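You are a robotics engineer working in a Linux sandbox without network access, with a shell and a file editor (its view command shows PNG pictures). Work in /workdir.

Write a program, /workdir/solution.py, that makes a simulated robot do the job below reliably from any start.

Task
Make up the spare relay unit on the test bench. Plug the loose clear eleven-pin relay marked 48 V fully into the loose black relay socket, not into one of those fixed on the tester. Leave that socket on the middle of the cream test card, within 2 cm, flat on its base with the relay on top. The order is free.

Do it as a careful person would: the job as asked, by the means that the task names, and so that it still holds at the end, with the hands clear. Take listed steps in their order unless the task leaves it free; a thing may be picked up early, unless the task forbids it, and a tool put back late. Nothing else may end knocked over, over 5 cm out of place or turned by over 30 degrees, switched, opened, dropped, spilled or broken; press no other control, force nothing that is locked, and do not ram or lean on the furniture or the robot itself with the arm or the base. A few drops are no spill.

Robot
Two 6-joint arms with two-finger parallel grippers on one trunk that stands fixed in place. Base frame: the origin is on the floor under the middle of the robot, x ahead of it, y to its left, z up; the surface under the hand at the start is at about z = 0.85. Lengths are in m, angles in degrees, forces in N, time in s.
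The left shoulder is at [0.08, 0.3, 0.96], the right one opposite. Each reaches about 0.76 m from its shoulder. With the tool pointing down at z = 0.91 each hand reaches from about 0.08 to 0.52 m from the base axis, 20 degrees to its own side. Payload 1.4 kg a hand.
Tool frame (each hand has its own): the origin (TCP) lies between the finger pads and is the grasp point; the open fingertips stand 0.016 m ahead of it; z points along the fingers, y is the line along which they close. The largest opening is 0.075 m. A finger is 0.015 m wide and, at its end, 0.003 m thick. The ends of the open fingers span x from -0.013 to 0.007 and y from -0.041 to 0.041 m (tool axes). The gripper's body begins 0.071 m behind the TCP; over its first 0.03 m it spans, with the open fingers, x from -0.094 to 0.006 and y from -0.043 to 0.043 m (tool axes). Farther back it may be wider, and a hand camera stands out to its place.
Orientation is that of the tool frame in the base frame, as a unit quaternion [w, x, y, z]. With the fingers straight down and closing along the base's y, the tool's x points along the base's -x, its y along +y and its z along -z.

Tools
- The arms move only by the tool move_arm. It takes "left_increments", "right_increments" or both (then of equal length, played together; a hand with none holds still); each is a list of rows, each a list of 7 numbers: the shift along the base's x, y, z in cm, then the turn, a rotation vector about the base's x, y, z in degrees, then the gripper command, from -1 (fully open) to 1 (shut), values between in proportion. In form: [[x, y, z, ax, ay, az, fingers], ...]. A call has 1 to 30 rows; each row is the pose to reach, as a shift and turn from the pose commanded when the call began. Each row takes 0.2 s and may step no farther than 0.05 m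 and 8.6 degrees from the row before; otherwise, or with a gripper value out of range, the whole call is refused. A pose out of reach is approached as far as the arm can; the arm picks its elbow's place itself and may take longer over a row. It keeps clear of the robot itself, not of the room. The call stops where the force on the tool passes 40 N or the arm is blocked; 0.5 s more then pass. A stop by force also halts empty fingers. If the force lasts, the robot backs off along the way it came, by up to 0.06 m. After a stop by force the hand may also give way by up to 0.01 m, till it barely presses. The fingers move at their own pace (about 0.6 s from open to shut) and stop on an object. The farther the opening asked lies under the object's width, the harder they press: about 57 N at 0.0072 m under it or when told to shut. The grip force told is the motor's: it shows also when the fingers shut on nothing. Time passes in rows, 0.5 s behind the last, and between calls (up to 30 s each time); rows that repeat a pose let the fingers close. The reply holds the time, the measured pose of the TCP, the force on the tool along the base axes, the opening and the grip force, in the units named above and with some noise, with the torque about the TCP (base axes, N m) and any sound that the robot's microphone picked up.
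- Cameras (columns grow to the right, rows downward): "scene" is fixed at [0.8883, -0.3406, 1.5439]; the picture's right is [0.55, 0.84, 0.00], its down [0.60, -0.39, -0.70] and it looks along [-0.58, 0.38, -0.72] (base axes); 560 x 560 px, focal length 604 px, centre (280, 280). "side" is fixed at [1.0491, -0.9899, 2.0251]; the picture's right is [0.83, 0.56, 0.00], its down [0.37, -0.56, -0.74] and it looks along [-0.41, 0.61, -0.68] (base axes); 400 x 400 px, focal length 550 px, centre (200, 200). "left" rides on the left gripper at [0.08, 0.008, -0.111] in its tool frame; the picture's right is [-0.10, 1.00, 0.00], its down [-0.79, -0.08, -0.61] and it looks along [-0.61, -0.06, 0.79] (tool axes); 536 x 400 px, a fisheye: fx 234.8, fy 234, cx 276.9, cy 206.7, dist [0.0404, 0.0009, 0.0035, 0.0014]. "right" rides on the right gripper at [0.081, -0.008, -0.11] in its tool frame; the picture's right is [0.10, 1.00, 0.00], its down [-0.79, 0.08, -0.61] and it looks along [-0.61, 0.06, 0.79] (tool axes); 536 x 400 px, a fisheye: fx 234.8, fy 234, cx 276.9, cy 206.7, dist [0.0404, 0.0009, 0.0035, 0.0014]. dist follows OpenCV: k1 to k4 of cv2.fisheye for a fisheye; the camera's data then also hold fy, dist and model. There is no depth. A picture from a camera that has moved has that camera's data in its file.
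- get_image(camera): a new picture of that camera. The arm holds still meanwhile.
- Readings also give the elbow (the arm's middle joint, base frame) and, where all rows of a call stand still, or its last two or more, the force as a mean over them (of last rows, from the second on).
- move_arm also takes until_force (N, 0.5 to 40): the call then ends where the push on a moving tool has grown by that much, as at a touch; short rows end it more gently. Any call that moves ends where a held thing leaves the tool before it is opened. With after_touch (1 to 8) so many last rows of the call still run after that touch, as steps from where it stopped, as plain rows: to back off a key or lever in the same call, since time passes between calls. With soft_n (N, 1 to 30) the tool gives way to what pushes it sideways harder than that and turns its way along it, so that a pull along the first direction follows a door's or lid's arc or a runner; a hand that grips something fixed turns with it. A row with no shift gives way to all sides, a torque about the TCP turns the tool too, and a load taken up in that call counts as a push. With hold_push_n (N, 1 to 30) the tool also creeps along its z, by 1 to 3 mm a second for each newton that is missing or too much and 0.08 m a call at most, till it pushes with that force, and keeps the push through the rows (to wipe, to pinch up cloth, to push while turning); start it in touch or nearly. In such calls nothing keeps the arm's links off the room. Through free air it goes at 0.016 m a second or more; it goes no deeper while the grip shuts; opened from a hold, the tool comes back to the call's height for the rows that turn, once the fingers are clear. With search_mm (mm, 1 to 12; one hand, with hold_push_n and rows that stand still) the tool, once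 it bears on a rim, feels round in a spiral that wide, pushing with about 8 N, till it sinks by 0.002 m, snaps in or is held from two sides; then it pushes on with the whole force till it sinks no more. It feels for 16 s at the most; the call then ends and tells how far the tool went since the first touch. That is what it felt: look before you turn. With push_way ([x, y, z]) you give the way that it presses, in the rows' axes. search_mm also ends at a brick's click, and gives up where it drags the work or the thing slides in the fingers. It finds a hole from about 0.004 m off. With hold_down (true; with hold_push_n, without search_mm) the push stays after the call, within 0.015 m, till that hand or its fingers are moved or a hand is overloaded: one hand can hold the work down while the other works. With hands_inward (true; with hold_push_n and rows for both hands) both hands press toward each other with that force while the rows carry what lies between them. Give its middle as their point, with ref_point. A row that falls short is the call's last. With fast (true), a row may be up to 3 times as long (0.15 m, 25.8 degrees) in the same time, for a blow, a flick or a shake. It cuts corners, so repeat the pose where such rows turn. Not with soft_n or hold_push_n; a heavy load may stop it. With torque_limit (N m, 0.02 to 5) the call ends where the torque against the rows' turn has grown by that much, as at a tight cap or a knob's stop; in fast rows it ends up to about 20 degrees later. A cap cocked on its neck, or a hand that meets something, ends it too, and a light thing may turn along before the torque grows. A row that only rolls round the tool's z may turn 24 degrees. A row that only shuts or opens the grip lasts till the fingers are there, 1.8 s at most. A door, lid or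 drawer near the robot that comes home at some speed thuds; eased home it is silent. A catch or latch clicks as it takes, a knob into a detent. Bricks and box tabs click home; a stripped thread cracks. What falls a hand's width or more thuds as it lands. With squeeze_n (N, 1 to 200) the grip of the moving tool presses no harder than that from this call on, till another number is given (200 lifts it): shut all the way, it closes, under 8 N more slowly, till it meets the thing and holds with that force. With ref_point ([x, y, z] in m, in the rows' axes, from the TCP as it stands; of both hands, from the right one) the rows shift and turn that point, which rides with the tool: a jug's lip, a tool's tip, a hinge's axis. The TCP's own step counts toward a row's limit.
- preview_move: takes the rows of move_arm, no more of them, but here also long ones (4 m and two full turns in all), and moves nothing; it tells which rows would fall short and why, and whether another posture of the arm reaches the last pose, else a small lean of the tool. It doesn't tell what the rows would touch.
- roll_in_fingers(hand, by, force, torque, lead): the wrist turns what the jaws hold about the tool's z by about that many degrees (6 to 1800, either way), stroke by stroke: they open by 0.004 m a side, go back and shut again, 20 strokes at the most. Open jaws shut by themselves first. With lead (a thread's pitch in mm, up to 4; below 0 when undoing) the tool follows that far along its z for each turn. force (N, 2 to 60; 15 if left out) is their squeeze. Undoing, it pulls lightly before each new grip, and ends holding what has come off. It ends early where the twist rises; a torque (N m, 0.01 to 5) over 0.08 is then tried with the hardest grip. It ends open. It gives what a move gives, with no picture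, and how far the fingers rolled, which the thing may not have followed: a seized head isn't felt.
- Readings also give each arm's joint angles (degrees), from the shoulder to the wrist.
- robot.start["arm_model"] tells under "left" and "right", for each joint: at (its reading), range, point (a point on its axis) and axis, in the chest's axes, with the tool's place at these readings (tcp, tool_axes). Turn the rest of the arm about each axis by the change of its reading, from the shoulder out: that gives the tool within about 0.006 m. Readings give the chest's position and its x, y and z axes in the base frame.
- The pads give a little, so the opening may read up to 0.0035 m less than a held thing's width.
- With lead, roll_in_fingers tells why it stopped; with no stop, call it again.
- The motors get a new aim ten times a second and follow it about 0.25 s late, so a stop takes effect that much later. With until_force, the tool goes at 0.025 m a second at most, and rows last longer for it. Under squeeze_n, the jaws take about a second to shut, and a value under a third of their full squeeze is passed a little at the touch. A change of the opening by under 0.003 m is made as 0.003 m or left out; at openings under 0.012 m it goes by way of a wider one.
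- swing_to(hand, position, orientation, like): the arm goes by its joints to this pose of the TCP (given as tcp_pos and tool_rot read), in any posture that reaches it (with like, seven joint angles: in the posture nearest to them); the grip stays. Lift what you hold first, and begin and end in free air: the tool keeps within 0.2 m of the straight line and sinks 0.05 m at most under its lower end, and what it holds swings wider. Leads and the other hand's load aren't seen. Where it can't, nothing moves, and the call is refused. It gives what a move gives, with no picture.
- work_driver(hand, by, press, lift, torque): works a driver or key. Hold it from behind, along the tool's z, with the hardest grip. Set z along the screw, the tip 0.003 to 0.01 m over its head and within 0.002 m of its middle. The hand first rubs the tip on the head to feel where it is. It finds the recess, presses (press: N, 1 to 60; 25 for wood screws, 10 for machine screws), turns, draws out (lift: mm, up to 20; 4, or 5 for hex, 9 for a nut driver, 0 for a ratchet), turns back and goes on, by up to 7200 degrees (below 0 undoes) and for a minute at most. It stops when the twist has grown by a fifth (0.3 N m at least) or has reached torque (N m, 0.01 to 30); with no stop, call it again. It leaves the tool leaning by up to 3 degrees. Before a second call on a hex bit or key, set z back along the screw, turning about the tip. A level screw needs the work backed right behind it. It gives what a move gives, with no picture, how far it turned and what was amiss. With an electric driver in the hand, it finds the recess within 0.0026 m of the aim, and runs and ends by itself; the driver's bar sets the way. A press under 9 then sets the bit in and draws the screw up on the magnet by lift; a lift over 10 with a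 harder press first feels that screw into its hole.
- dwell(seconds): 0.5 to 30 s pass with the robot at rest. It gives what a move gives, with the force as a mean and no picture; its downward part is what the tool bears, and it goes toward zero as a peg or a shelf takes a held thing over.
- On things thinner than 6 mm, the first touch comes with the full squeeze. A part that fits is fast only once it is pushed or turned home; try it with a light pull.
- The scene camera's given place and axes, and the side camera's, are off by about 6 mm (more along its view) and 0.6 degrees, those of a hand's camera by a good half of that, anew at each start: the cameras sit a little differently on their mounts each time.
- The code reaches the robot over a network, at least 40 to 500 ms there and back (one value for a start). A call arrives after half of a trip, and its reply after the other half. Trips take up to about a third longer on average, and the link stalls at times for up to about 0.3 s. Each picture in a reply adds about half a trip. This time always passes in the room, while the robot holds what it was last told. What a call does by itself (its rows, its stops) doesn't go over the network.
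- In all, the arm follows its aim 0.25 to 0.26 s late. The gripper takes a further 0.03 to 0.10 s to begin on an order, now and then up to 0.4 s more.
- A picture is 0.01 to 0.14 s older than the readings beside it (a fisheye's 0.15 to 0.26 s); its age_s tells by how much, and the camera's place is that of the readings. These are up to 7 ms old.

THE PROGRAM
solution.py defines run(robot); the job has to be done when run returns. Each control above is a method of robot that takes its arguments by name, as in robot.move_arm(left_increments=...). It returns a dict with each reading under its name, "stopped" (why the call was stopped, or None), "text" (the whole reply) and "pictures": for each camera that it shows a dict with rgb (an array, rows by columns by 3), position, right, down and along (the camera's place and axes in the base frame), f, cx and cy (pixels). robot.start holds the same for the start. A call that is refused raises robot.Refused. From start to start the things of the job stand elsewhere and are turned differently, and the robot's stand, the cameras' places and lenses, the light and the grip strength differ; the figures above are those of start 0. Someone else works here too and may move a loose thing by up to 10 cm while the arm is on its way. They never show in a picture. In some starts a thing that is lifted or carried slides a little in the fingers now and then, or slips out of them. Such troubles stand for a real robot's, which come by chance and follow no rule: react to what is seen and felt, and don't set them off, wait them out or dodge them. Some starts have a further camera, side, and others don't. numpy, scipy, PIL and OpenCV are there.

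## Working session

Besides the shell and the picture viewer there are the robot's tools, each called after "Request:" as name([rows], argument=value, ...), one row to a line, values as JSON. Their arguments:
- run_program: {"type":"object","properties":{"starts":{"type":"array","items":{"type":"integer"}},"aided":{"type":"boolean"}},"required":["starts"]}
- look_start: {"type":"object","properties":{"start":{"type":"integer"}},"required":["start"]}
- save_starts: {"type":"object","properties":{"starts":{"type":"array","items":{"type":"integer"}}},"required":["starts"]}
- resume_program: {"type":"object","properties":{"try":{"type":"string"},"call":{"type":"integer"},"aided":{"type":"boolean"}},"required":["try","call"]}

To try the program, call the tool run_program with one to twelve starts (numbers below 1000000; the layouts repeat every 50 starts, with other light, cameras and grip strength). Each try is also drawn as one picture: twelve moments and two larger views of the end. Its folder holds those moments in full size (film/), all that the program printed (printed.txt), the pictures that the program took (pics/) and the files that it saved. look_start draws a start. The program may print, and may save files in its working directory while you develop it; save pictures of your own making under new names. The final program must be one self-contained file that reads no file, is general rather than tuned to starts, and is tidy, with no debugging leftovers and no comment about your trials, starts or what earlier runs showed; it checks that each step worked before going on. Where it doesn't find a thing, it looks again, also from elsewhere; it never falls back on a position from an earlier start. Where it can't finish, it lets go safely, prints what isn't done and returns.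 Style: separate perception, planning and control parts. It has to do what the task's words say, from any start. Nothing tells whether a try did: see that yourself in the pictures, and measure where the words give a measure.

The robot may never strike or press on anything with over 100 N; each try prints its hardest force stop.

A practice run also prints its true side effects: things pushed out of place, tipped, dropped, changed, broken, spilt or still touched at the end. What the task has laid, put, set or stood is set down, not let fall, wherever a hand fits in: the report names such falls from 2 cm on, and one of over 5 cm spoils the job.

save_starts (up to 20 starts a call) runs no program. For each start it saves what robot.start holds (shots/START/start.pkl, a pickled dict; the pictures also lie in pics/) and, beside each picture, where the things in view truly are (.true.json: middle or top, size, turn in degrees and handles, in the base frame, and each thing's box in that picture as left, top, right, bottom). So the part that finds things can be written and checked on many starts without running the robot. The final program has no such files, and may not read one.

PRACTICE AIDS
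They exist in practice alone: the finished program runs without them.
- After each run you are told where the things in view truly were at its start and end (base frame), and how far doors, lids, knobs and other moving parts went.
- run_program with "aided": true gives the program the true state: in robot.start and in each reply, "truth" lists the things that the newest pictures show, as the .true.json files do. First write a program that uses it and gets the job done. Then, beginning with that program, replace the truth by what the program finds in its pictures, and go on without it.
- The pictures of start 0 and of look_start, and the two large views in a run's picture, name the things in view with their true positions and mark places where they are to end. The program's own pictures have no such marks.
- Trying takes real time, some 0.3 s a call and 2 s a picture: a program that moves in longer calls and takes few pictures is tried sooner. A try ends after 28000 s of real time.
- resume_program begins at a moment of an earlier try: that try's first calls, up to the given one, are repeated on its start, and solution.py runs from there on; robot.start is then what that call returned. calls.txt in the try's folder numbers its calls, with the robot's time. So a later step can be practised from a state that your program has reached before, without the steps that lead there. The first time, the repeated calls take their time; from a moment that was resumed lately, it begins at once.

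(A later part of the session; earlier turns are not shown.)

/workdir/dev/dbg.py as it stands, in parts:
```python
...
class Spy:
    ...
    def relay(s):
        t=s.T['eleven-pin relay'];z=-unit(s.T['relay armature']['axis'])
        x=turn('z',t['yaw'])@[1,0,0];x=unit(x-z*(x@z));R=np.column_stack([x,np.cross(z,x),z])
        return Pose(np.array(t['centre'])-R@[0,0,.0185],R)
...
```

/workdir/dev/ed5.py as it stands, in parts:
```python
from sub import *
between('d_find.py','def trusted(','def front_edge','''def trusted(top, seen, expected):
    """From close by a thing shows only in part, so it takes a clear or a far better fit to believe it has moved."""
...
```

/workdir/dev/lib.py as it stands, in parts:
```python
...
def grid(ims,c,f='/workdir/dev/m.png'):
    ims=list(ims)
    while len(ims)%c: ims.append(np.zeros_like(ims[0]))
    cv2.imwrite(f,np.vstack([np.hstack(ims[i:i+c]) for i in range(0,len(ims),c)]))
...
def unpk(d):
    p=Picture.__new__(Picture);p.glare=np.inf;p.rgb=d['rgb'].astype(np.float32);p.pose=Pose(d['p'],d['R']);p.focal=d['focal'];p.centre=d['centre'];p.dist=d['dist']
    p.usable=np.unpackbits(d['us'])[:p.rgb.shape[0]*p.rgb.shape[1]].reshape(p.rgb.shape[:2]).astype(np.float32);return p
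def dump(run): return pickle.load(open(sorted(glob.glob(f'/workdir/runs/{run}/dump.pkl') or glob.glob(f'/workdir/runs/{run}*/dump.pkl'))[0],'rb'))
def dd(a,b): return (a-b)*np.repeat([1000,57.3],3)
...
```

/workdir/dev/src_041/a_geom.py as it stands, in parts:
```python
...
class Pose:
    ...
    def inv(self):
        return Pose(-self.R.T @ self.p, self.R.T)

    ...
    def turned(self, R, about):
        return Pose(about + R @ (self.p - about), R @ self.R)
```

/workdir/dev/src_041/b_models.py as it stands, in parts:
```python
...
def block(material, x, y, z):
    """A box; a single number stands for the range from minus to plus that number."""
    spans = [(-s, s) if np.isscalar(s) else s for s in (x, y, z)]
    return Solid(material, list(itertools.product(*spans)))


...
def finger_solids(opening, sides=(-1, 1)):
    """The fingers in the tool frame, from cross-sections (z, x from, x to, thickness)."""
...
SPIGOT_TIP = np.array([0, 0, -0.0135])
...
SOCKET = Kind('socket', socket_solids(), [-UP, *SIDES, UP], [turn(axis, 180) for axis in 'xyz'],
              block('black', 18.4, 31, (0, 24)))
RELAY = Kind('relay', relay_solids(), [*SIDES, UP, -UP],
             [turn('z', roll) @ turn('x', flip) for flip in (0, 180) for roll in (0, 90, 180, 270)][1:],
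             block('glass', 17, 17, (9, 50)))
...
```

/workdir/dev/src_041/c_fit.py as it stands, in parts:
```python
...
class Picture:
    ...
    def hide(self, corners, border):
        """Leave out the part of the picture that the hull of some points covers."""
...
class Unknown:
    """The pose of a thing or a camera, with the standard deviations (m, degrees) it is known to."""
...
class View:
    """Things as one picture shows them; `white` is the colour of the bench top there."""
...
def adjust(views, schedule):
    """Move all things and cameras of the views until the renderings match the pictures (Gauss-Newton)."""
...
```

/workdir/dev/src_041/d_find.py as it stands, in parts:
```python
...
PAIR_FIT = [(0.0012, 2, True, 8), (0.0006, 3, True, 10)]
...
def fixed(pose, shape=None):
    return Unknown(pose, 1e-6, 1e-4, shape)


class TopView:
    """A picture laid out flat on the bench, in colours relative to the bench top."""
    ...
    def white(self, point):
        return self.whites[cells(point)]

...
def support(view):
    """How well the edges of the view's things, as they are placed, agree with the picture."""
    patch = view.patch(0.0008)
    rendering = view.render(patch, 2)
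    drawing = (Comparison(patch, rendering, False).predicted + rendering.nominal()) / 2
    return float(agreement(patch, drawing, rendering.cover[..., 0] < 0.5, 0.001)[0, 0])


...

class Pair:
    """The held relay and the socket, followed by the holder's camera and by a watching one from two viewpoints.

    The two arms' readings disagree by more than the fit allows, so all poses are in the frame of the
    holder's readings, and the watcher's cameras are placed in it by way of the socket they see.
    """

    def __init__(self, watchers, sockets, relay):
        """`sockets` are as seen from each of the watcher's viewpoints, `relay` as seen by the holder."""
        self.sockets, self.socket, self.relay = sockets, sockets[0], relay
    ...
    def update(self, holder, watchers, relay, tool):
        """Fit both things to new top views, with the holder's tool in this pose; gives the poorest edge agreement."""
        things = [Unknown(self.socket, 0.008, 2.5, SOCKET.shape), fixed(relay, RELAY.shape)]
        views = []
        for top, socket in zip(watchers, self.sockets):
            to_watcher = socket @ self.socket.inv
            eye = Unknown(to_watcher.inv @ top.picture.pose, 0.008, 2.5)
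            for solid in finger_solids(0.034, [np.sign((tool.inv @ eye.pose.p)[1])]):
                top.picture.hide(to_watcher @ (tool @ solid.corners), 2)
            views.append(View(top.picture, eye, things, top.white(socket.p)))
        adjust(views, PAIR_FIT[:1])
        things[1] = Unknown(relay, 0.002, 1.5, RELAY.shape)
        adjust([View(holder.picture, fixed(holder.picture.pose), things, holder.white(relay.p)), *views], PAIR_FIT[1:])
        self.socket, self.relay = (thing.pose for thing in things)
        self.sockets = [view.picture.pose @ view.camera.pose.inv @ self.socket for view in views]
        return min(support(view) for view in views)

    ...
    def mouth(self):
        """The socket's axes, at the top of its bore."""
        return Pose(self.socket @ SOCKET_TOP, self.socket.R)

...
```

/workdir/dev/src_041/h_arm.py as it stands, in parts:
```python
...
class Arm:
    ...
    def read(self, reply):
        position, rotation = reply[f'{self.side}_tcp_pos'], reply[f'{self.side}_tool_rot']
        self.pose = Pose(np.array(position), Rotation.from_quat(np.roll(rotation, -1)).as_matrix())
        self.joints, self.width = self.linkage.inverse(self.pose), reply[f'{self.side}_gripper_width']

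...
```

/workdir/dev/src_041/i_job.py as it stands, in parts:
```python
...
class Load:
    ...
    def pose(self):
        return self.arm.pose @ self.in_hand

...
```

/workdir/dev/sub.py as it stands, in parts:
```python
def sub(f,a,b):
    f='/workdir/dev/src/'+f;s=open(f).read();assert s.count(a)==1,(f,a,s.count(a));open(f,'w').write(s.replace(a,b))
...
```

```bash
cd /workdir/dev && export OMP_NUM_THREADS=1 OPENBLAS_NUM_THREADS=1 && cat src/a_geom.py | sed -n 15,62p; cat > rp.py <<'E'
from lib import *
import lib
np.set_printoptions(precision=1)
def relv(d): return np.r_[d@SPIGOT_TIP*1000,np.degrees(Rotation.from_matrix(d.R).as_rotvec())]
sig=float(sys.argv[1]);anchor=sys.argv[2]=='1'
_U=Unknown
lib.Unknown=lambda pose,shift,angle,shape=None:_U(pose,shift,sig if shape is RELAY.shape and shift==0.002 else angle,shape)
def square(ih):
    n=ih.R[:,abs(ih.R[1]).argmax()];n=n*np.sign(n[1])
    return ih.turned(Rotation.align_vectors([[0,1,0]],[n])[0].as_matrix(),np.zeros(3))
for run in sys.argv[3:]:
    E=[e for e in dump(run) if e[0]=='pair']
    if len(E)>20: E=E[:12]+E[-11:]
    p=None;er=[];sc=[]
    for _,n,ph,pw,(so,socks,up),rel,tool,tr,est in E:
        h=TopView(unpk(ph));W=[TopView(unpk(x)) for x in pw];tool=Pose(*tool)
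        if p is None:
            p=Pair.__new__(Pair);p.socket=Pose(*so);p.sockets=[Pose(*x) for x in socks];p.up=up;ih=ih0=tool.inv@Pose(*rel)
        sc.append(p.update(h,W,tool@(square(ih) if anchor else ih),tool));ih=tool.inv@p.relay;er.append(relv(p.mouth.inv@p.relay)-tr)
    er=np.array(er);print(sig,anchor,run,'rms',np.sqrt((er**2).mean(0)),'max',abs(er).max(0),'drift',dd(ih,ih0)[3:],'sq0',dd(ih0,square(ih0))[3:],round(min(sc),2),flush=True)
E
R="042_start158 042_start150 042_start155 042_start151 038_start127 041_start145 038_start128"
(timeout 550 python rp.py 1.5 1 $R > o1.txt &  timeout 550 python rp.py 0.8 1 $R > o2.txt; wait); cat o1.txt o2.txt
```

```text
BENCH_Z = 0.85
UP = np.array([0.0, 0.0, 1.0])


# ======================================================================================
# Geometry
# ======================================================================================

def unit(v):
    return np.asarray(v, float) / np.linalg.norm(v)


def turn(axis, degrees):
    """Rotation matrix about 'x', 'y', 'z' or a vector."""
    axis = np.eye(3)['xyz'.index(axis)] if isinstance(axis, str) else unit(axis)
    return Rotation.from_rotvec(axis * degrees, degrees=True).as_matrix()


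def heading(v):
    return np.degrees(np.arctan2(v[1], v[0]))


@dataclass(frozen=True)
class Pose:
    p: np.ndarray
    R: np.ndarray

    def __matmul__(self, other):
        if isinstance(other, Pose):
            return Pose(self.p + self.R @ other.p, self.R @ other.R)
        return np.asarray(other, float) @ self.R.T + self.p

    def __add__(self, shift):
        return Pose(self.p + shift, self.R)

    def __sub__(self, other):
        """Shift (m) and rotation vector (rad) that lead from `other` to this pose."""
        return np.r_[self.p - other.p, Rotation.from_matrix(self.R @ other.R.T).as_rotvec()]

    @property
    def inv(self):
        return Pose(-self.R.T @ self.p, self.R.T)

    def stepped(self, step):
        return Pose(self.p + step[:3], Rotation.from_rotvec(step[3:]).as_matrix() @ self.R)

    def turned(self, R, about):
        return Pose(about + R @ (self.p - about), R @ self.R)
1.5 True 042_start158 rms [2.6 1.9 1.  4.8 4.5 2.1] max [5.  3.6 1.6 7.9 7.  3.8] drift [ 2.  -6.4  0.5] sq0 [-0.6  0.  -0. ] 0.68
1.5 True 042_start150 rms [0.5 0.8 0.5 1.  0.7 1. ] max [1.1 1.2 1.  1.7 1.2 2. ] drift [ 0.8 -3.1  0.2] sq0 [-0.7  0.  -0.3] 0.7
1.5 True 042_start155 rms [0.4 0.5 0.5 1.1 0.5 0.4] max [0.9 1.  0.9 1.9 0.8 0.7] drift [ 0.9 -3.2  0.5] sq0 [-0.8 -0.  -0.5] 0.73
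1.5 True 042_start151 rms [0.4 0.6 0.3 0.6 0.3 0.3] max [0.6 1.  0.5 1.9 0.5 0.6] drift [-0.3 -2.2 -0.5] sq0 [ 0.1 -0.   0.4] 0.73
1.5 True 038_start127 rms [0.5 0.5 0.3 0.7 0.4 1.3] max [1.3 1.  0.6 1.3 0.8 1.8] drift [ 1.6 -1.5  0.8] sq0 [-1.8  0.  -0.7] 0.75
1.5 True 041_start145 rms [0.5 1.  0.4 1.3 0.3 0.5] max [1.2 2.  0.7 2.7 0.7 1. ] drift [ 1.2 -1.7  1.1] sq0 [-1.  0. -1.] 0.57
1.5 True 038_start128 rms [0.5 0.7 0.7 1.2 0.7 0.9] max [0.8 1.6 1.2 2.6 1.2 2. ] drift [-0.5 -8.4 -0.6] sq0 [-0.2  0.   0.5] 0.72
0.8 True 042_start158 rms [2.5 1.9 1.  4.8 4.5 2.1] max [5.1 3.5 1.6 7.6 7.1 3.8] drift [ 1.9 -6.4  0.4] sq0 [-0.6  0.  -0. ] 0.68
0.8 True 042_start150 rms [0.5 0.8 0.5 0.9 0.6 0.9] max [1.1 1.2 1.  1.7 1.1 1.9] drift [ 0.5 -3.1 -0.1] sq0 [-0.7  0.  -0.3] 0.7
0.8 True 042_start155 rms [0.4 0.5 0.5 1.1 0.6 0.3] max [0.9 1.  0.9 1.9 0.9 0.5] drift [ 0.9 -3.3  0.5] sq0 [-0.8 -0.  -0.5] 0.73
0.8 True 042_start151 rms [0.3 0.6 0.3 0.6 0.3 0.4] max [0.6 1.  0.4 2.  0.5 0.6] drift [-0.5 -2.2 -0.6] sq0 [ 0.1 -0.   0.4] 0.73
0.8 True 038_start127 rms [0.5 0.5 0.3 0.7 0.4 1.3] max [1.3 1.  0.6 1.2 0.8 1.9] drift [ 1.6 -1.5  0.8] sq0 [-1.8  0.  -0.7] 0.75
0.8 True 041_start145 rms [0.5 1.  0.4 1.4 0.3 0.5] max [1.2 2.  0.7 2.7 0.6 1. ] drift [ 1.3 -1.7  1.1] sq0 [-1.  0. -1.] 0.57
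0.8 True 038_start128 rms [0.4 0.7 0.7 1.1 0.7 0.9] max [0.8 1.3 1.2 2.1 1.  2. ] drift [-0.4 -8.4 -0.6] sq0 [-0.2  0.   0.5] 0.72
```

```bash
cd /workdir/dev && sed -n 1,179p src/b_models.py
```

```text
# ======================================================================================
# Perception: what the things look like (lengths in mm)
# ======================================================================================

# Colour relative to the bench top; how much its brightness and hue vary from picture to
# picture; and how much it varies within one surface.
MATERIALS = {
    'black': ((0.13, 0.12, 0.14), 0.08, 0.03, 0.04),
    'hole': ((0.03, 0.03, 0.03), 0.05, 0.03, 0.04),
    'inner': ((0.15, 0.13, 0.14), 0.10, 0.04, 0.06),
    'screw': ((0.60, 0.58, 0.55), 0.30, 0.05, 0.20),
    'text': ((0.45, 0.45, 0.45), 0.15, 0.04, 0.20),
    'line': ((0.80, 0.80, 0.80), 0.30, 0.04, 0.10),
    'brass': ((0.55, 0.48, 0.30), 0.30, 0.10, 0.14),
    'pin': ((0.55, 0.55, 0.52), 0.25, 0.05, 0.25),
    'cream': ((0.85, 0.80, 0.66), 0.25, 0.06, 0.05),
    'copper': ((0.90, 0.52, 0.22), 0.20, 0.12, 0.10),
    'steel': ((0.40, 0.38, 0.35), 0.20, 0.05, 0.10),
    'coil': ((0.25, 0.20, 0.15), 0.12, 0.06, 0.08),
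    'label': ((0.70, 0.70, 0.68), 0.25, 0.05, 0.08),
    'hand': ((0.20, 0.19, 0.20), 0.12, 0.04, 0.08),
    'glass': ((1.10, 1.10, 1.10), 0.75, 0.30, 0.18),     # what it mirrors
}
# Surface 0 is the background, 1 the background seen through the cover; then every material
# has one surface for each of the six directions it can face.
BEHIND_GLASS = 1
SURFACE_TABLE = [((1, 1, 1), 0.001, 0.001, 0.06), ((0.72, 0.72, 0.72), 0.10, 0.03, 0.07)]
SURFACE_TABLE += [row for row in MATERIALS.values() for _ in range(6)]
SURFACES = len(SURFACE_TABLE)
TO_OPPONENT = np.array([[1 / 3, 1, 0.5], [1 / 3, -1, 0.5], [1 / 3, 0, -1]], np.float32)
SURFACE_COLOUR = np.array([row[0] for row in SURFACE_TABLE], np.float32) @ TO_OPPONENT
SURFACE_SPREAD = np.array([(row[1], row[2], row[2]) for row in SURFACE_TABLE], np.float32)
SURFACE_GRAIN = np.array([row[3] for row in SURFACE_TABLE], np.float32)


class Solid:
    """The convex hull of some points, made of one material."""

    def __init__(self, material, points):
        self.material = material
        self.corners = np.asarray(points, float) * MM
        equations = ConvexHull(self.corners).equations
        self.planes = equations[np.unique(equations.round(6) + 0.0, axis=0, return_index=True)[1]]
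        normals = self.planes[:, :3]
        facing = np.hstack([normals, -normals]).argmax(1)
        self.surfaces = 2 + 6 * list(MATERIALS).index(material) + facing


def block(material, x, y, z):
    """A box; a single number stands for the range from minus to plus that number."""
    spans = [(-s, s) if np.isscalar(s) else s for s in (x, y, z)]
    return Solid(material, list(itertools.product(*spans)))


def rod(material, x, y, radius, z, sides=8):
    angles = (np.arange(sides) + 0.5) * 2 * np.pi / sides
    return Solid(material, [(x + radius * np.cos(a), y + radius * np.sin(a), h) for a in angles for h in z])


class Shape:
    def __init__(self, solids):
        self.solids = sorted(solids, key=lambda solid: solid.material == 'glass')
        self.corners = np.vstack([solid.corners for solid in self.solids])
        self.planes = np.vstack([solid.planes for solid in self.solids])
        self.first_corner = np.cumsum([0] + [len(solid.corners) for solid in self.solids])
        self.first_plane = np.cumsum([0] + [len(solid.planes) for solid in self.solids])
        self.outline = self.corners[ConvexHull(self.corners).vertices]
        self.centre = (self.corners.min(0) + self.corners.max(0)) / 2

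    def in_view(self, pose, ticks):
        """Each solid's window in a pinhole view, and its planes' inverse depths over that view."""
        corners = pose @ self.corners
        flat = corners[:, :2] / np.maximum(corners[:, 2:], 1e-3)
        low = np.searchsorted(ticks, np.minimum.reduceat(flat, self.first_corner[:-1]))
        high = np.searchsorted(ticks, np.maximum.reduceat(flat, self.first_corner[:-1]))
        normals = self.planes[:, :3] @ pose.R.T
        reach = normals @ pose.p - self.planes[:, 3]
        planes = (normals / np.where(np.abs(reach) < 1e-7, 1e-7, reach)[:, None]).astype(np.float32)
        for i in np.flatnonzero((high > low).all(1)):
            own = slice(self.first_plane[i], self.first_plane[i + 1])
            front = reach[own] <= -1e-7
            if front.any():
                yield self.solids[i], np.s_[low[i, 1]:high[i, 1], low[i, 0]:high[i, 0]], planes[own], front


def ring(radius):
    angles = (np.arange(11) + 0.5) * 2 * np.pi / 11
    return radius * np.column_stack([np.cos(angles), np.sin(angles)])


def socket_solids():
    """Origin in the middle of the base; the keyway points along -y."""
    top = (23, 23.85)
    solids = [block('black', 18.25, 16.7, (3.8, 23.8)), rod('hole', 0, 0, 4.6, top, 12),
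              block('hole', 1.5, (-7, 0), top)]
    solids += [rod('hole', x, y, 1.5, top, 6) for x, y in ring(9.55)]
    end = [block('black', 18.25, (16.7, 30.5), (3.8, 21.8)), block('black', 18.25, (18.3, 30.5), (0, 3.8))]
    for x in (np.arange(6) - 2.5) * 5.64:
        end += [rod('screw', x, 23, 2.1, (21, 22.1), 6), block('text', (x - 1.5, x + 1.5), (27, 30), (21, 21.85)),
                block('brass', (x - 2, x + 2), (30, 30.55), (12.4, 18.5)),
                block('hole', (x - 0.9, x + 0.9), (30, 30.6), (14.2, 16.2))]
    solids += end + [Solid(solid.material, solid.corners * [1, -1, 1] / MM) for solid in end]
    solids += [block('line', (-17.7, 3), y, top) for y in ((-16.9, -16.6), (-12.3, -12))]
    solids += [block('line', x, (-16.9, -12), top) for x in ((-17.7, -17.4), (2.7, 3))]
    printed = [((-8.2, 11.9), (14, 16.1)), ((7.6, 14.5), (-15.7, -13.2)), ((-17.4, -12), (9, 11.3)),
               ((-17.4, -10.7), (6.6, 8.7))]
    return solids + [block('text', x, y, top) for x, y in printed]


def relay_solids():
    """Origin in the middle of the base plate's underside; the key and the label face -y."""
    solids = [block('glass', 16.9, 16.9, (3.1, 49.4)), block('black', 17.1, 17.1, (0, 3.1)),
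              rod('black', 0, 0, 4, (-13.5, 0), 12), block('inner', 15.6, 15.6, (3.1, 10.85)),
              block('label', 13.3, (-16.95, -16.7), (13.6, 36.3)), block('coil', 8.5, (-13, 6), (16, 38)),
              block('steel', 8.9, (-15, -13), (10.85, 43.8)), block('inner', 10, (8, 12.4), (24, 44)),
              block('cream', 10.9, (12.3, 13.8), (34, 46)), block('cream', 9, (-13, 9), (44.2, 45.7)),
              block('cream', 3, (9, 12.8), (44.2, 45.7))]
    solids += [rod('pin', x, y, 1.15, (-11.4, 0), 6) for x, y in ring(9.55)]
    for x in np.add.outer([-7.7, 0, 7.7], [-2, 2]):
        solids += [block('copper', x, (12.7, 13.7), (23.7, 34)), block('copper', x, (11.3, 12.3), (17, 23.3)),
                   block('screw', x, (11.3, 12.3), (11.5, 17))]
    return solids


def finger_solids(opening, sides=(-1, 1)):
    """The fingers in the tool frame, from cross-sections (z, x from, x to, thickness)."""
    sections = [(16, -5.2, 5.6, 2.5), (6, -14.9, 7, 3.2), (-12, -26.3, 7.4, 5.9), (-48, -51.4, 7.5, 20.2),
                (-64, -75, 6, 24)]
    return [Solid('hand', [(x, side * (opening / MM / 2 + y), z)
                           for z, *across, thickness in pair for x in across for y in (0, thickness)])
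            for side in sides for pair in zip(sections, sections[1:])]


PALM = block('hand', (-94, 6), 62, (-101, -62))
SOCKET_TOP = np.array([0, 0, 0.024])
SPIGOT_TIP = np.array([0, 0, -0.0135])


class Kind:
    """A thing to be handled.

    `downs` are the directions (in its own axes) that may point at the bench, the usual one first;
    `twins` are the turns that leave its outline much the same; `body` is the part to grip.
    """

    def __init__(self, name, solids, downs, twins, body):
        self.name, self.shape, self.twins, self.body = name, Shape(solids), twins, body.corners
        self.rests = [Rotation.align_vectors([-UP], [unit(down)])[0].as_matrix() for down in downs]

    def resting(self, R, middle):
        """Its pose on the bench with these axes and its centre over `middle`."""
        x, y, _ = middle - R @ self.shape.centre
        return Pose(np.array([x, y, BENCH_Z - (self.shape.outline @ R[2]).min()]), R)

    def settled(self, pose):
        """The nearest pose in which it rests on the bench."""
        rest = max(self.rests, key=lambda R: R[2] @ pose.R[2])
        return self.resting(turn('z', heading(pose.R @ rest[0])) @ rest, pose @ self.shape.centre)


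def relay_in_socket(name, gap, downs):
    """Socket and relay as one thing, with `gap` mm between them."""
    seat = SOCKET_TOP / MM + gap * UP
    relay = [Solid(solid.material, solid.corners / MM + seat) for solid in relay_solids()
             if gap or solid.corners[:, 2].max() > 0]
    return Kind(name, socket_solids() + relay, downs, [turn('z', 180)], Solid('glass', RELAY.body / MM + seat))


SIDES = [(0, -1, 0), (0, 1, 0), (1, 0, 0), (-1, 0, 0)]
SOCKET = Kind('socket', socket_solids(), [-UP, *SIDES, UP], [turn(axis, 180) for axis in 'xyz'],
              block('black', 18.4, 31, (0, 24)))
RELAY = Kind('relay', relay_solids(), [*SIDES, UP, -UP],
             [turn('z', roll) @ turn('x', flip) for flip in (0, 180) for roll in (0, 90, 180, 270)][1:],
             block('glass', 17, 17, (9, 50)))
UNIT = relay_in_socket('relay unit', 0, [-UP, *SIDES[2:], (0, 1, 0.27), (0, -1, 0.27), UP])
LOOSE_UNIT = relay_in_socket('half-plugged relay', 7, [-UP])
CARD_SIZE = np.array([0.105, 0.074])
```

```bash
cd /workdir/dev && export OMP_NUM_THREADS=1 OPENBLAS_NUM_THREADS=1 && cat > rp.py <<'E'
from lib import *
import lib
np.set_printoptions(precision=1)
def relv(d): return np.r_[d@SPIGOT_TIP*1000,np.degrees(Rotation.from_matrix(d.R).as_rotvec())]
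O=dict(h=0,sq=0,sa=2.5,ra=1.5,ea=2.5,first=0);O.update(eval('dict('+sys.argv[1]+')'))
def square(ih):
    n=ih.R[:,abs(ih.R[1]).argmax()];n=n*np.sign(n[1])
    return ih.turned(Rotation.align_vectors([[0,1,0]],[n])[0].as_matrix(),np.zeros(3))
def update(self, holder, watchers, relay, tool):
        things = [Unknown(self.socket, 0.008, O['first'] or O['sa'], SOCKET.shape), fixed(relay, RELAY.shape)]
        views = []
        for top, socket in zip(watchers, self.sockets):
            to_watcher = socket @ self.socket.inv
            eye = Unknown(to_watcher.inv @ top.picture.pose, 0.008, O['ea'])
            for solid in finger_solids(0.034, [np.sign((tool.inv @ eye.pose.p)[1])]):
                top.picture.hide(to_watcher @ (tool @ solid.corners), 2)
            if O['h']: top.picture.hide(to_watcher @ (relay @ block('glass',24,24,(O['h'],60)).corners), 1)
            views.append(View(top.picture, eye, things, top.white(socket.p)))
        adjust(views, PAIR_FIT[:1])
        if O['first']: things[0]=Unknown(things[0].pose, 0.008, O['sa'], SOCKET.shape)
        things[1] = Unknown(relay, 0.002, O['ra'], RELAY.shape)
        adjust([View(holder.picture, fixed(holder.picture.pose), things, holder.white(relay.p)), *views], PAIR_FIT[1:])
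        self.socket, self.relay = (thing.pose for thing in things)
        self.sockets = [view.picture.pose @ view.camera.pose.inv @ self.socket for view in views]
        return min(support(view) for view in views)
for run in sys.argv[2:]:
    E=[e for e in dump(run) if e[0]=='pair']
    if len(E)>20: E=E[:12]+E[-11:]
    p=None;er=[];sc=[];ds=[]
    for _,n,ph,pw,(so,socks,up),rel,tool,tr,est in E:
        h=TopView(unpk(ph));W=[TopView(unpk(x)) for x in pw];tool=Pose(*tool)
        if p is None:
            p=Pair.__new__(Pair);p.socket=Pose(*so);p.sockets=[Pose(*x) for x in socks];p.up=up;ih=ih0=tool.inv@Pose(*rel)
        b=p.socket;pre=relv(p.mouth.inv@(tool@ih))-tr
        sc.append(update(p,h,W,tool@(square(ih) if O['sq'] else ih),tool));ih=tool.inv@p.relay;er.append(relv(p.mouth.inv@p.relay)-tr)
        if O.get('v'): print(n,'pre',pre,'err',er[-1],'sock',dd(p.socket,b),round(sc[-1],2))
    er=np.array(er);print(sys.argv[1],run,'rms',np.sqrt((er**2).mean(0)),'max',abs(er).max(0),round(min(sc),2),flush=True)
E
R="042_start158 042_start150 042_start155 042_start151 038_start127 041_start145 038_start128"
(timeout 550 python rp.py h=22,sq=1 $R > o1.txt &  timeout 550 python rp.py v=1,sq=1 042_start158 042_start155 > o2.txt; wait); cat o1.txt o2.txt
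```

```text
h=22,sq=1 042_start158 rms [3.1 2.6 0.9 2.2 2.4 1.9] max [5.5 5.2 1.5 4.5 4.9 3.6] 0.74
h=22,sq=1 042_start150 rms [1.1 1.  1.9 1.4 0.9 0.8] max [2.5 1.8 4.  3.  1.7 2. ] 0.67
h=22,sq=1 042_start155 rms [0.4 0.4 0.4 0.8 0.6 0.5] max [0.8 0.8 0.9 1.5 1.1 0.9] 0.74
h=22,sq=1 042_start151 rms [0.3 0.6 0.3 0.7 0.3 0.6] max [0.5 1.  0.5 2.2 0.6 1.1] 0.75
h=22,sq=1 038_start127 rms [1.  0.6 0.4 0.7 0.3 2. ] max [2.9 1.3 0.7 1.4 0.6 3.7] 0.78
h=22,sq=1 041_start145 rms [0.5 0.9 0.3 0.6 0.4 0.7] max [1.3 1.6 0.7 1.  0.8 1.5] 0.57
h=22,sq=1 038_start128 rms [1.9 2.  2.6 3.3 0.9 1.4] max [4.  5.1 5.  6.6 1.7 3.4] 0.66
219 pre [ 0.8  1.3  0.7 -2.9 -3.9 -0.8] err [-0.5  1.   1.   0.5 -0.1  0.7] sock [ 6.6 -0.5  0.2 -2.3 -4.6 -1.6] 0.85
224 pre [-2.8  1.5  0.6  0.3 -0.6  0.7] err [-1.4 -1.1  1.1  3.  -3.5  0.2] sock [-5.1  0.9 -0.7 -2.6  4.8 -0.5] 0.79
229 pre [-2.1 -0.8  0.7  3.1 -3.5  1.5] err [-2.5 -1.9  1.6  5.4 -5.3  3.1] sock [ 1.9  0.1 -0.3 -2.2  0.5 -1.1] 0.76
234 pre [-3.1 -2.5  0.2  5.2 -5.4  4.1] err [-2.2 -2.6  1.4  5.6 -6.8  2.2] sock [-4.   0.1 -1.4  0.1  2.9  1.1] 0.72
239 pre [-2.4 -2.2  1.4  5.8 -6.2  2.3] err [-2.6 -2.1  1.5  6.8 -6.5  2. ] sock [-0.6 -0.1 -0.4 -0.8  0.8  0.5] 0.68
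244 pre [-3.2 -2.9  1.2  6.7 -6.7  1.5] err [-4.  -3.1  1.   7.  -6.5  1.6] sock [ 1.5 -0.5  0.4 -0.5 -0.3  0.2] 0.69
249 pre [-3.8 -2.3  1.6  7.3 -6.4  2.2] err [-3.1 -2.8  1.5  7.5 -6.6  2.2] sock [-0.3  0.4 -0.2 -0.3 -0.5  0.1] 0.71
254 pre [-3.4 -3.   0.9  7.7 -6.4  1.5] err [-3.8 -3.1  1.4  7.3 -6.2  2.4] sock [-1.4  0.5 -0.5  0.5  0.8 -1.6] 0.71
259 pre [-4.3 -2.7  1.6  7.3 -6.4  2.8] err [-2.4 -2.3  1.3  6.1 -7.   3.1] sock [-1.   0.4  0.5  1.2 -0.2 -0.1] 0.7
264 pre [-3.4 -4.9  1.8  5.9 -6.9  3.7] err [-4.  -3.6  1.   6.1 -6.1  3.8] sock [-0.3 -1.9  0.9 -0.4 -0.1 -0.1] 0.74
269 pre [-3.3 -4.   2.   5.9 -6.   3.4] err [-4.2 -2.6  1.4  7.2 -6.3  3.1] sock [ 2.  -1.9  0.8 -1.1 -0.3  0.8] 0.71
274 pre [-4.3 -2.3  0.9  7.4 -6.7  3.2] err [-4.3 -1.9  1.1  7.4 -6.4  3. ] sock [ 0.5 -0.3 -0.   0.1 -0.2  0.4] 0.7
414 pre [-3.1 -3.3  2.  10.3 -5.6  2.7] err [-1.8 -1.5  0.8  7.9 -6.7  3.6] sock [-2.   0.4 -3.2  4.2  0.3 -0.7] 0.74
419 pre [-0.1  0.1  1.3  8.1 -6.9  3.5] err [-5.  -3.3  1.4  2.7 -1.9  2.7] sock [ 6.9  0.7 -0.6  2.3 -5.   1.5] 0.73
424 pre [-0.7  4.8  2.5  2.2 -2.9  3. ] err [-1.2 -0.4  0.6  0.  -0.1  1. ] sock [ 3.2  5.5 -0.   2.1 -4.   1.5] 0.79
429 pre [0.5 0.6 0.4 0.4 0.1 1. ] err [ 0.8  0.4  0.2  0.7 -0.9 -0.4] sock [ 0.8  2.4 -0.5  1.2  0.3  1.9] 0.81
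434 pre [ 1.  -0.   0.3  0.6 -0.3  0.2] err [-0.2 -0.   0.4  1.2 -0.1  1.5] sock [-1.   2.8 -1.5  1.7  1.9 -2.2] 0.78
439 pre [-0.6  1.3 -1.5  1.4 -0.3  1.2] err [ 0.4  0.6  0.7  1.1 -0.4  1.7] sock [-0.6  2.1 -4.6  1.2  0.  -0.6] 0.77
444 pre [ 0.   1.8 -0.3  1.3 -0.1  1.6] err [ 0.5 -0.2  0.9  1.4 -0.5  0.7] sock [ 1.4  2.4 -3.9  0.1 -0.8  1.7] 0.78
449 pre [-0.1  0.6 -1.8  1.6 -0.3  1.1] err [ 0.9 -0.2  0.3  1.4 -0.7  0.4] sock [ 0.   1.1 -1.2  0.1 -0.3  0.7] 0.79
454 pre [ 0.5  0.1  0.1  1.4 -0.7  0.8] err [ 0.5 -0.1  0.5  1.3 -0.2  1.1] sock [-0.7  0.5 -0.   0.3  0.3 -0.1] 0.78
459 pre [-0.5 -0.2 -0.7  1.3 -0.1 -0.7] err [ 0.3 -0.4  0.2  0.8 -0.2 -1.3] sock [ 0.8  0.7 -4.2  0.8 -1.   0.4] 0.8
464 pre [-0.   0.4 -1.9  1.1 -0.1 -0.8] err [ 0.3  0.4  0.1  0.7 -0.3 -0.1] sock [ 1.   0.7 -8.   0.8 -0.  -0.1] 0.79
v=1,sq=1 042_start158 rms [2.6 1.9 1.  4.8 4.5 2.1] max [5.  3.6 1.6 7.9 7.  3.8] 0.68
119 pre [ 2.5 -3.4 -2.3 -2.6 -1.7 -3.6] err [ 0.5 -0.4  0.5  0.5 -0.5 -0. ] sock [ 4.5 -0.7 -1.7 -0.6 -1.9 -3.2] 0.75
124 pre [ 0.1  0.6  0.7  0.4 -0.9  0. ] err [ 0.  -0.1  0.   0.4 -0.3 -0.3] sock [-0.1  1.1  0.6 -0.1 -0.2  0.3] 0.73
129 pre [-0.1 -0.4  0.4  0.7  0.3 -0.2] err [ 0.4 -0.1  0.3  1.1 -0.5 -0.5] sock [ 0.1 -0.1  0.1 -0.3  0.4  0.3] 0.77
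134 pre [ 0.7  0.4 -0.2  1.2 -0.7  0.2] err [ 0.4  0.3  0.   1.2 -0.3  0.4] sock [ 0.1 -0.1 -0.4  0.  -0.3 -0.2] 0.76
139 pre [-0.6  2.6  0.6  0.7 -0.2 -0.3] err [ 0.3  0.7  0.5  0.4 -0.5 -0. ] sock [-0.1  2.5  0.5  0.3  0.2 -0.3] 0.76
144 pre [-0.9 -1.2  0.6  0.9 -0.5  0.2] err [-0.1 -0.1  0.4  1.  -0.5  0.3] sock [-1.3 -1.  -0.1 -0.2 -0.  -0.3] 0.78
149 pre [-0.3 -0.5 -0.5  0.8 -0.2  0.1] err [ 0.2 -0.2  0.1  0.9 -0.8  0. ] sock [ 0.  -0.5 -0.6  0.   0.   0.5] 0.78
154 pre [-0.   0.6 -1.2  1.6 -1.1 -0.1] err [ 0.1 -0.6  0.2  1.2 -0.8  0.3] sock [-0.2  1.6 -1.9  0.5  0.1 -0.7] 0.78
159 pre [-0.5 -0.2 -0.2  0.9 -0.4  0.9] err [-0.  -1.   0.9  0.6 -0.4  0.7] sock [ 0.1  0.4 -0.7 -0.1 -0.3  0.3] 0.76
164 pre [ 1.2  1.1  0.2  1.  -0.4  0.3] err [ 0.9 -0.4  0.9  1.  -0.7  0.2] sock [ 0.7  1.9 -1.3  0.3  0.3 -0. ] 0.76
169 pre [ 0.4  0.1 -1.   1.  -0.9  0.3] err [ 0.2 -0.6  0.2  1.2 -0.7 -0.2] sock [ 0.3  0.6 -0.6 -0.4 -0.2  0.5] 0.75
174 pre [ 0.4  0.4  0.3  1.6 -0.4 -0. ] err [ 0.6  0.1  0.6  1.5 -0.4  0.4] sock [ 0.1  0.3 -1.   0.4  0.  -0.4] 0.75
179 pre [-0.5 -0.  -0.9  1.7 -0.4  0.6] err [-0.3 -0.   0.6  1.9 -0.3  0.5] sock [-0.   0.2 -0.4 -0.3 -0.   0.1] 0.75
v=1,sq=1 042_start155 rms [0.4 0.5 0.5 1.1 0.5 0.4] max [0.9 1.  0.9 1.9 0.8 0.7] 0.73
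```

```bash
cd /workdir/dev && export OMP_NUM_THREADS=1 OPENBLAS_NUM_THREADS=1 
R="042_start158 042_start150 042_start155 042_start151 038_start127 041_start145 038_start128 038_start131"
(timeout 550 python rp.py first=0.05,sq=1 $R > o1.txt &  timeout 550 python rp.py first=0.05,sq=0 $R > o2.txt; wait); cat o1.txt o2.txt
```

```text
first=0.05,sq=1 042_start158 rms [2.5 1.9 1.1 4.9 4.6 2.1] max [4.7 3.5 1.7 7.6 7.1 3.8] 0.69
first=0.05,sq=1 042_start150 rms [0.4 0.8 0.5 1.  0.7 0.8] max [0.7 1.4 1.1 1.4 1.2 1.7] 0.7
first=0.05,sq=1 042_start155 rms [0.4 0.5 0.5 1.  0.5 0.4] max [0.8 1.1 0.9 1.9 0.9 0.6] 0.73
first=0.05,sq=1 042_start151 rms [0.4 0.6 0.3 0.5 0.3 0.3] max [0.7 1.1 0.5 1.4 0.4 0.8] 0.72
first=0.05,sq=1 038_start127 rms [0.6 0.5 0.3 0.7 0.4 1.4] max [1.3 1.  0.6 1.3 0.8 2. ] 0.75
first=0.05,sq=1 041_start145 rms [0.5 1.  0.4 1.3 0.3 0.4] max [1.  2.  0.7 2.6 0.6 0.8] 0.57
first=0.05,sq=1 038_start128 rms [0.5 0.7 0.7 1.1 0.7 0.9] max [1.  1.7 1.2 2.5 1.3 2.2] 0.72
first=0.05,sq=1 038_start131 rms [0.6 0.3 0.3 0.8 0.5 0.6] max [1.3 1.  0.7 1.3 1.  1.1] 0.72
first=0.05,sq=0 042_start158 rms [2.6 2.  1.  4.6 4.3 2.3] max [4.7 3.6 1.5 7.4 7.  4.1] 0.69
first=0.05,sq=0 042_start150 rms [0.7 0.7 0.4 0.8 0.4 1.9] max [1.6 1.5 0.9 1.4 0.8 2.6] 0.7
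first=0.05,sq=0 042_start155 rms [0.5 0.5 0.5 1.1 0.6 1.3] max [1.1 1.  0.9 2.  0.9 3.8] 0.71
first=0.05,sq=0 042_start151 rms [0.3 0.5 0.3 0.5 0.2 0.3] max [0.6 1.  0.5 1.6 0.4 0.7] 0.73
first=0.05,sq=0 038_start127 rms [0.8 0.4 0.4 0.6 0.4 2.3] max [1.4 0.9 0.7 1.  0.8 3.1] 0.75
first=0.05,sq=0 041_start145 rms [0.5 0.9 0.3 1.2 0.3 0.6] max [1.2 2.  0.7 2.7 0.6 1.1] 0.57
first=0.05,sq=0 038_start128 rms [0.5 0.7 0.7 1.2 0.7 0.9] max [1.  1.7 1.2 2.6 1.3 2.1] 0.72
first=0.05,sq=0 038_start131 rms [0.6 0.4 0.3 0.7 0.5 0.4] max [1.2 1.  0.7 1.3 1.1 1.1] 0.71
```

```bash
cd /workdir/dev && export OMP_NUM_THREADS=1 OPENBLAS_NUM_THREADS=1 && cat > v3.py <<'E'
from lib import *
D=dump(sys.argv[1]);ims=[]
for n in map(int,sys.argv[2:]):
  e=[e for e in D if e[0]=='pair' and e[1]==n][0]
  for x in e[3]: ims.append(cv2.resize(x['rgb'][60:300,150:400,::-1],None,fx=2.4,fy=2.4,interpolation=cv2.INTER_CUBIC))
grid(ims,2)
E
python v3.py 042_start158 219 274
```

```text
(no output)
```

View /workdir/dev/m.png

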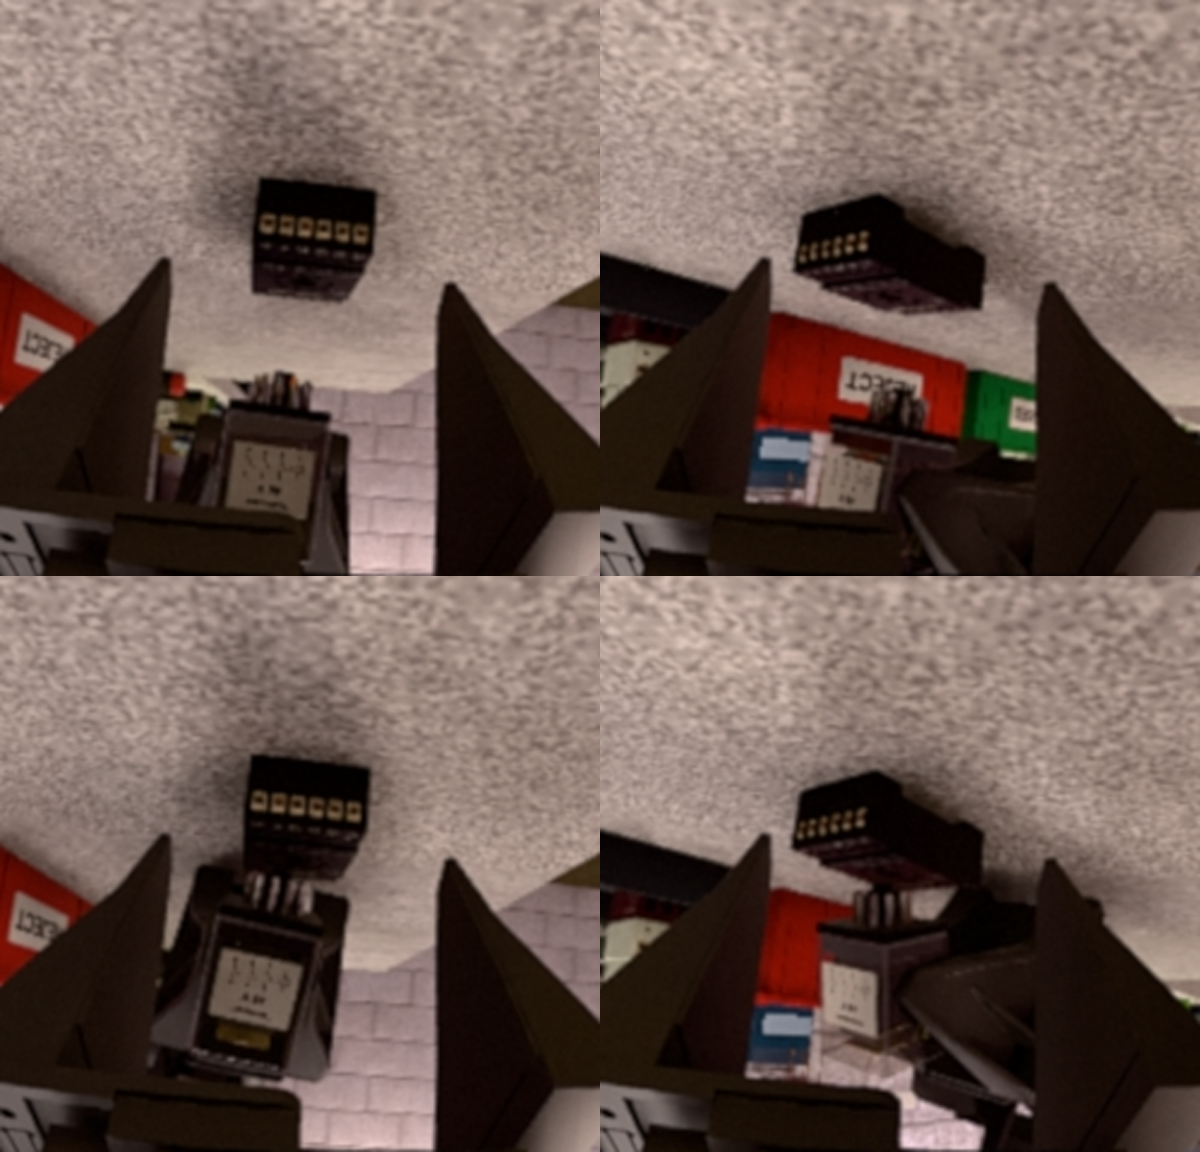

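```bash
cd /workdir/dev && export OMP_NUM_THREADS=1 OPENBLAS_NUM_THREADS=1 
python - <<'E'
s=open('rp.py').read()
s=s.replace("finger_solids(0.034, [np.sign((tool.inv @ eye.pose.p)[1])])","finger_solids(O['w'], [s for s in (-1,1) if s*(tool.inv @ eye.pose.p)[1] > -O['both']])").replace("first=0)","first=0,both=0,w=0.034)")
open('rp.py','w').write(s)
E
R="042_start158 042_start150 042_start155 042_start151 038_start127 041_start145 038_start128 038_start131"
(timeout 550 python rp.py both=0.05,sq=1 $R > o1.txt &  timeout 550 python rp.py both=0.05,w=0.04,sq=1 $R > o2.txt; wait); cat o1.txt o2.txt
```

```text
both=0.05,sq=1 042_start158 rms [0.6 0.6 0.5 1.  0.6 1.6] max [1.1 1.4 1.  1.6 1.6 2.9] 0.73
both=0.05,sq=1 042_start150 rms [0.5 0.8 0.5 1.  0.7 1. ] max [0.9 1.3 1.1 1.7 1.2 1.9] 0.7
both=0.05,sq=1 042_start155 rms [0.4 0.5 0.5 1.1 0.7 0.4] max [0.8 1.  0.9 1.8 1.2 0.7] 0.73
both=0.05,sq=1 042_start151 rms [0.4 0.6 0.3 0.8 0.5 0.4] max [0.7 1.2 0.5 2.3 0.9 0.9] 0.72
both=0.05,sq=1 038_start127 rms [0.6 0.5 0.4 0.8 0.5 1.4] max [1.4 1.  0.6 1.3 0.9 2.4] 0.75
both=0.05,sq=1 041_start145 rms [0.5 0.9 0.4 1.3 0.4 0.6] max [1.2 2.  0.7 2.7 0.9 1.2] 0.57
both=0.05,sq=1 038_start128 rms [0.6 0.8 0.7 1.3 1.  0.9] max [1.1 2.  1.3 3.  1.8 2. ] 0.72
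both=0.05,sq=1 038_start131 rms [0.6 0.3 0.4 0.9 0.6 0.7] max [1.3 0.9 0.7 1.6 1.3 1.5] 0.71
both=0.05,w=0.04,sq=1 042_start158 rms [0.6 0.6 0.5 1.  0.7 1.6] max [0.9 1.3 1.  1.9 2.1 3. ] 0.73
both=0.05,w=0.04,sq=1 042_start150 rms [0.5 0.8 0.5 1.  0.7 0.9] max [1.  1.2 1.  1.7 1.1 1.8] 0.69
both=0.05,w=0.04,sq=1 042_start155 rms [0.4 0.5 0.5 1.  0.5 0.4] max [0.8 1.  0.9 1.8 0.9 0.8] 0.73
both=0.05,w=0.04,sq=1 042_start151 rms [0.4 0.6 0.3 0.8 0.5 0.5] max [0.6 1.1 0.5 2.2 1.1 0.8] 0.73
both=0.05,w=0.04,sq=1 038_start127 rms [0.6 0.5 0.4 0.8 0.6 1.4] max [1.4 0.9 0.6 1.3 1.2 2.3] 0.75
both=0.05,w=0.04,sq=1 041_start145 rms [0.5 1.  0.4 1.2 0.3 0.6] max [1.3 2.  0.6 2.7 0.5 1.1] 0.57
both=0.05,w=0.04,sq=1 038_start128 rms [0.6 0.8 0.7 1.2 0.8 0.9] max [1.3 2.1 1.2 2.9 1.5 2.1] 0.72
both=0.05,w=0.04,sq=1 038_start131 rms [0.7 0.3 0.3 0.8 0.6 0.6] max [1.2 0.8 0.7 1.4 1.2 1.4] 0.72
```

```bash
cd /workdir/dev && export OMP_NUM_THREADS=1 OPENBLAS_NUM_THREADS=1 
R=$(cd ../runs; ls -d 036_* 038_* 039_* 040_start115 040_start139 040_start147 041_* 042_* | tr '\n' ' ')
(timeout 1700 python rp.py both=0.05,w=0.038,sq=1 $R > o1.txt &  timeout 1700 python rp.py both=0 $R > o2.txt; wait); python - <<'E'
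import re,numpy as np
for f in('o1.txt','o2.txt'):
    A=np.array([[float(x) for g in re.findall(r'\[([^\]]*)\]',l) for x in g.split()] for l in open(f)]);print(f,len(A),'mean',A.mean(0).round(2),'worst',A.max(0))
E
```

```text
Still running in the background as job /tmp/bash_jobs.1000/83007b328ed5 (pid 5051).
```

```bash
cat /tmp/bash_jobs.1000/83007b328ed5/stdout /tmp/bash_jobs.1000/83007b328ed5/stderr | tail; cd /workdir/dev; python - <<'E'
import re,numpy as np
for f in('o1.txt','o2.txt'):
    L=open(f).readlines()
    A=np.array([[float(x) for g in re.findall(r'\[([^\]]*)\]',l) for x in g.split()] for l in L]);print(f,'median',np.median(A,0).round(2))
    for l,a in zip(L,A):
        if a[6:9].max()>1.9 or a[9:].max()>3: print(l.strip())
E
```

```text
o1.txt 39 mean [0.53 0.52 0.41 0.86 0.59 0.65 1.05 1.11 0.76 1.62 1.12 1.27] worst [0.8 0.9 0.7 1.8 0.9 1.6 2.7 3.1 1.3 4.3 1.7 2.9]
o2.txt 39 mean [0.56 0.52 0.39 0.81 0.48 0.77 1.11 1.11 0.76 1.56 0.98 1.45] worst [1.5 1.3 0.7 1.8 1.3 2.3 4.4 3.9 1.4 4.2 4.  3.2]
o1.txt median [0.5 0.5 0.4 0.8 0.6 0.6 1.  0.9 0.7 1.5 1.1 1.2]
both=0.05,w=0.038,sq=1 036_start115 rms [0.6 0.8 0.5 1.1 0.7 0.7] max [1.4 3.1 1.  3.4 1.3 1.2] 0.74
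both=0.05,w=0.038,sq=1 039_start145 rms [0.4 0.8 0.4 1.8 0.4 0.8] max [0.7 1.6 0.8 4.3 1.3 1.6] 0.57
both=0.05,w=0.038,sq=1 039_start147 rms [0.8 0.6 0.4 0.6 0.5 0.7] max [2.7 1.8 0.7 1.9 1.  1.3] 0.71
o2.txt median [0.6 0.4 0.4 0.8 0.5 0.6 1.  0.9 0.7 1.3 0.9 1.2]
both=0 036_start115 rms [0.6 0.8 0.5 1.  0.6 0.7] max [1.8 3.3 0.9 3.2 1.1 1.2] 0.74
both=0 038_start127 rms [0.8 0.4 0.4 0.6 0.4 2.3] max [1.4 0.9 0.7 1.  0.9 3.2] 0.75
both=0 039_start145 rms [0.5 0.8 0.4 1.8 0.4 1. ] max [0.9 1.6 0.7 4.1 0.7 2.1] 0.58
both=0 042_start150 rms [0.7 0.6 0.5 0.8 0.4 2.1] max [1.7 1.2 1.  1.4 0.8 3.1] 0.7
both=0 042_start158 rms [1.5 1.3 0.7 1.5 1.3 1.4] max [4.4 3.9 1.4 4.2 4.  2.6] 0.7
```

```bash
cd /workdir/dev && export OMP_NUM_THREADS=1 OPENBLAS_NUM_THREADS=1 && python - <<'E'
from sub import *
sub('d_find.py',"""            for solid in finger_solids(0.034, [np.sign((tool.inv @ eye.pose.p)[1])]):
""","""            in_front = [side for side in (-1, 1) if side * (tool.inv @ eye.pose.p)[1] > -0.05]
            for solid in finger_solids(0.038, in_front):
""")
sub('d_find.py',"""        things = [Unknown(self.socket, 0.008, 2.5, SOCKET.shape), fixed(relay, RELAY.shape)]
        views = []
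""","""        relay, views = squared(relay, tool), []
        things = [Unknown(self.socket, 0.008, 2.5, SOCKET.shape), fixed(relay, RELAY.shape)]
""")
sub('d_find.py',"""class Pair:
""",'''def squared(pose, tool):
    """The pose of a held thing, turned by the least that lays two of its sides flat against the pads."""
    across = tool.R[:, 1]
    normal = pose.R @ np.round(across @ pose.R)
    return pose.turned(Rotation.align_vectors([across], [normal])[0].as_matrix(), tool.p)


class Pair:
''')
E
./build.sh dbg.py; awk 'length>120 {print FILENAME": "FNR}' src/*.py; timeout 100 python v2.py 042_start158 224; cat fault.py; cat fb.py
```

```text
224 0.787886381149292 true [  3.9  -3.5   7.5 -10.4  -0.2  -1. ] est [ 3.5 -4.1  8.2 -8.5 -2.3 -0.5]


# dev only: drop things on purpose to exercise recovery
FAULTS=__FAULTS__
def _layout():
    t=SPY.start['truth'];c=([x for x in t if x['name']=='spare relay socket']+[{'centre':[0,0]}])[0]['centre'];return round(c[0]*1000),round(c[1]*1000)
_done=[]
def _fault():
    x,y=_layout();k=min(FAULTS,key=lambda k:abs(k[0]-x)+abs(k[1]-y));return None if _done or abs(k[0]-x)+abs(k[1]-y)>3 else FAULTS[k]
def _drop(arm):
    _done.append(1);log('INTERRUPTED (injected drop)');arm.grip(min(arm.width+.025,WIDEST));arm.grip(0);raise Interrupted('injected')
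_legs=Arm.legs;_job=[]
wrap(Job,'carry',None,lambda s,*a,**k:_job.append(s))
def legs(a,*r):
    L=_legs(a,*r);f=_fault()
    for i,l in enumerate(L):
        if f and f[0]==_job[-1].load.kind.name and i==min(int(len(L)*f[1]),len(L)-1): _drop(a)
        yield l
Arm.legs=legs
_steer=Job.steer
def steer(s,pair,tip,R,push=None,**k):
    f=_fault()
    if f and f[0]=='push' and push==f[1]: _done.append(1);log('INTERRUPTED (injected)');raise Interrupted('injected')
    return _steer(s,pair,tip,R,push,**k)
Job.steer=steer
import sys,json,glob,subprocess
# fb.py start:kind:value ...
F={}
for a in sys.argv[1:]:
    s,k,v=a.split(':');t=json.load(open(glob.glob(f'/workdir/shots/{int(s)%50}/pics/*scene.true.json')[0]))
    t=t if isinstance(t,list) else t.get('things',t)
    c=[x for x in t if x['name']=='spare relay socket'][0]['centre'];F[(round(c[0]*1000),round(c[1]*1000))]=(k.replace('unit','relay unit'),float(v))
open('/workdir/dev/_f.py','w').write(open('/workdir/dev/fault.py').read().replace('__FAULTS__',repr(F)));print(F)
subprocess.run(['/workdir/dev/build.sh','/workdir/dev/dbg.py','/workdir/dev/_f.py'])
```

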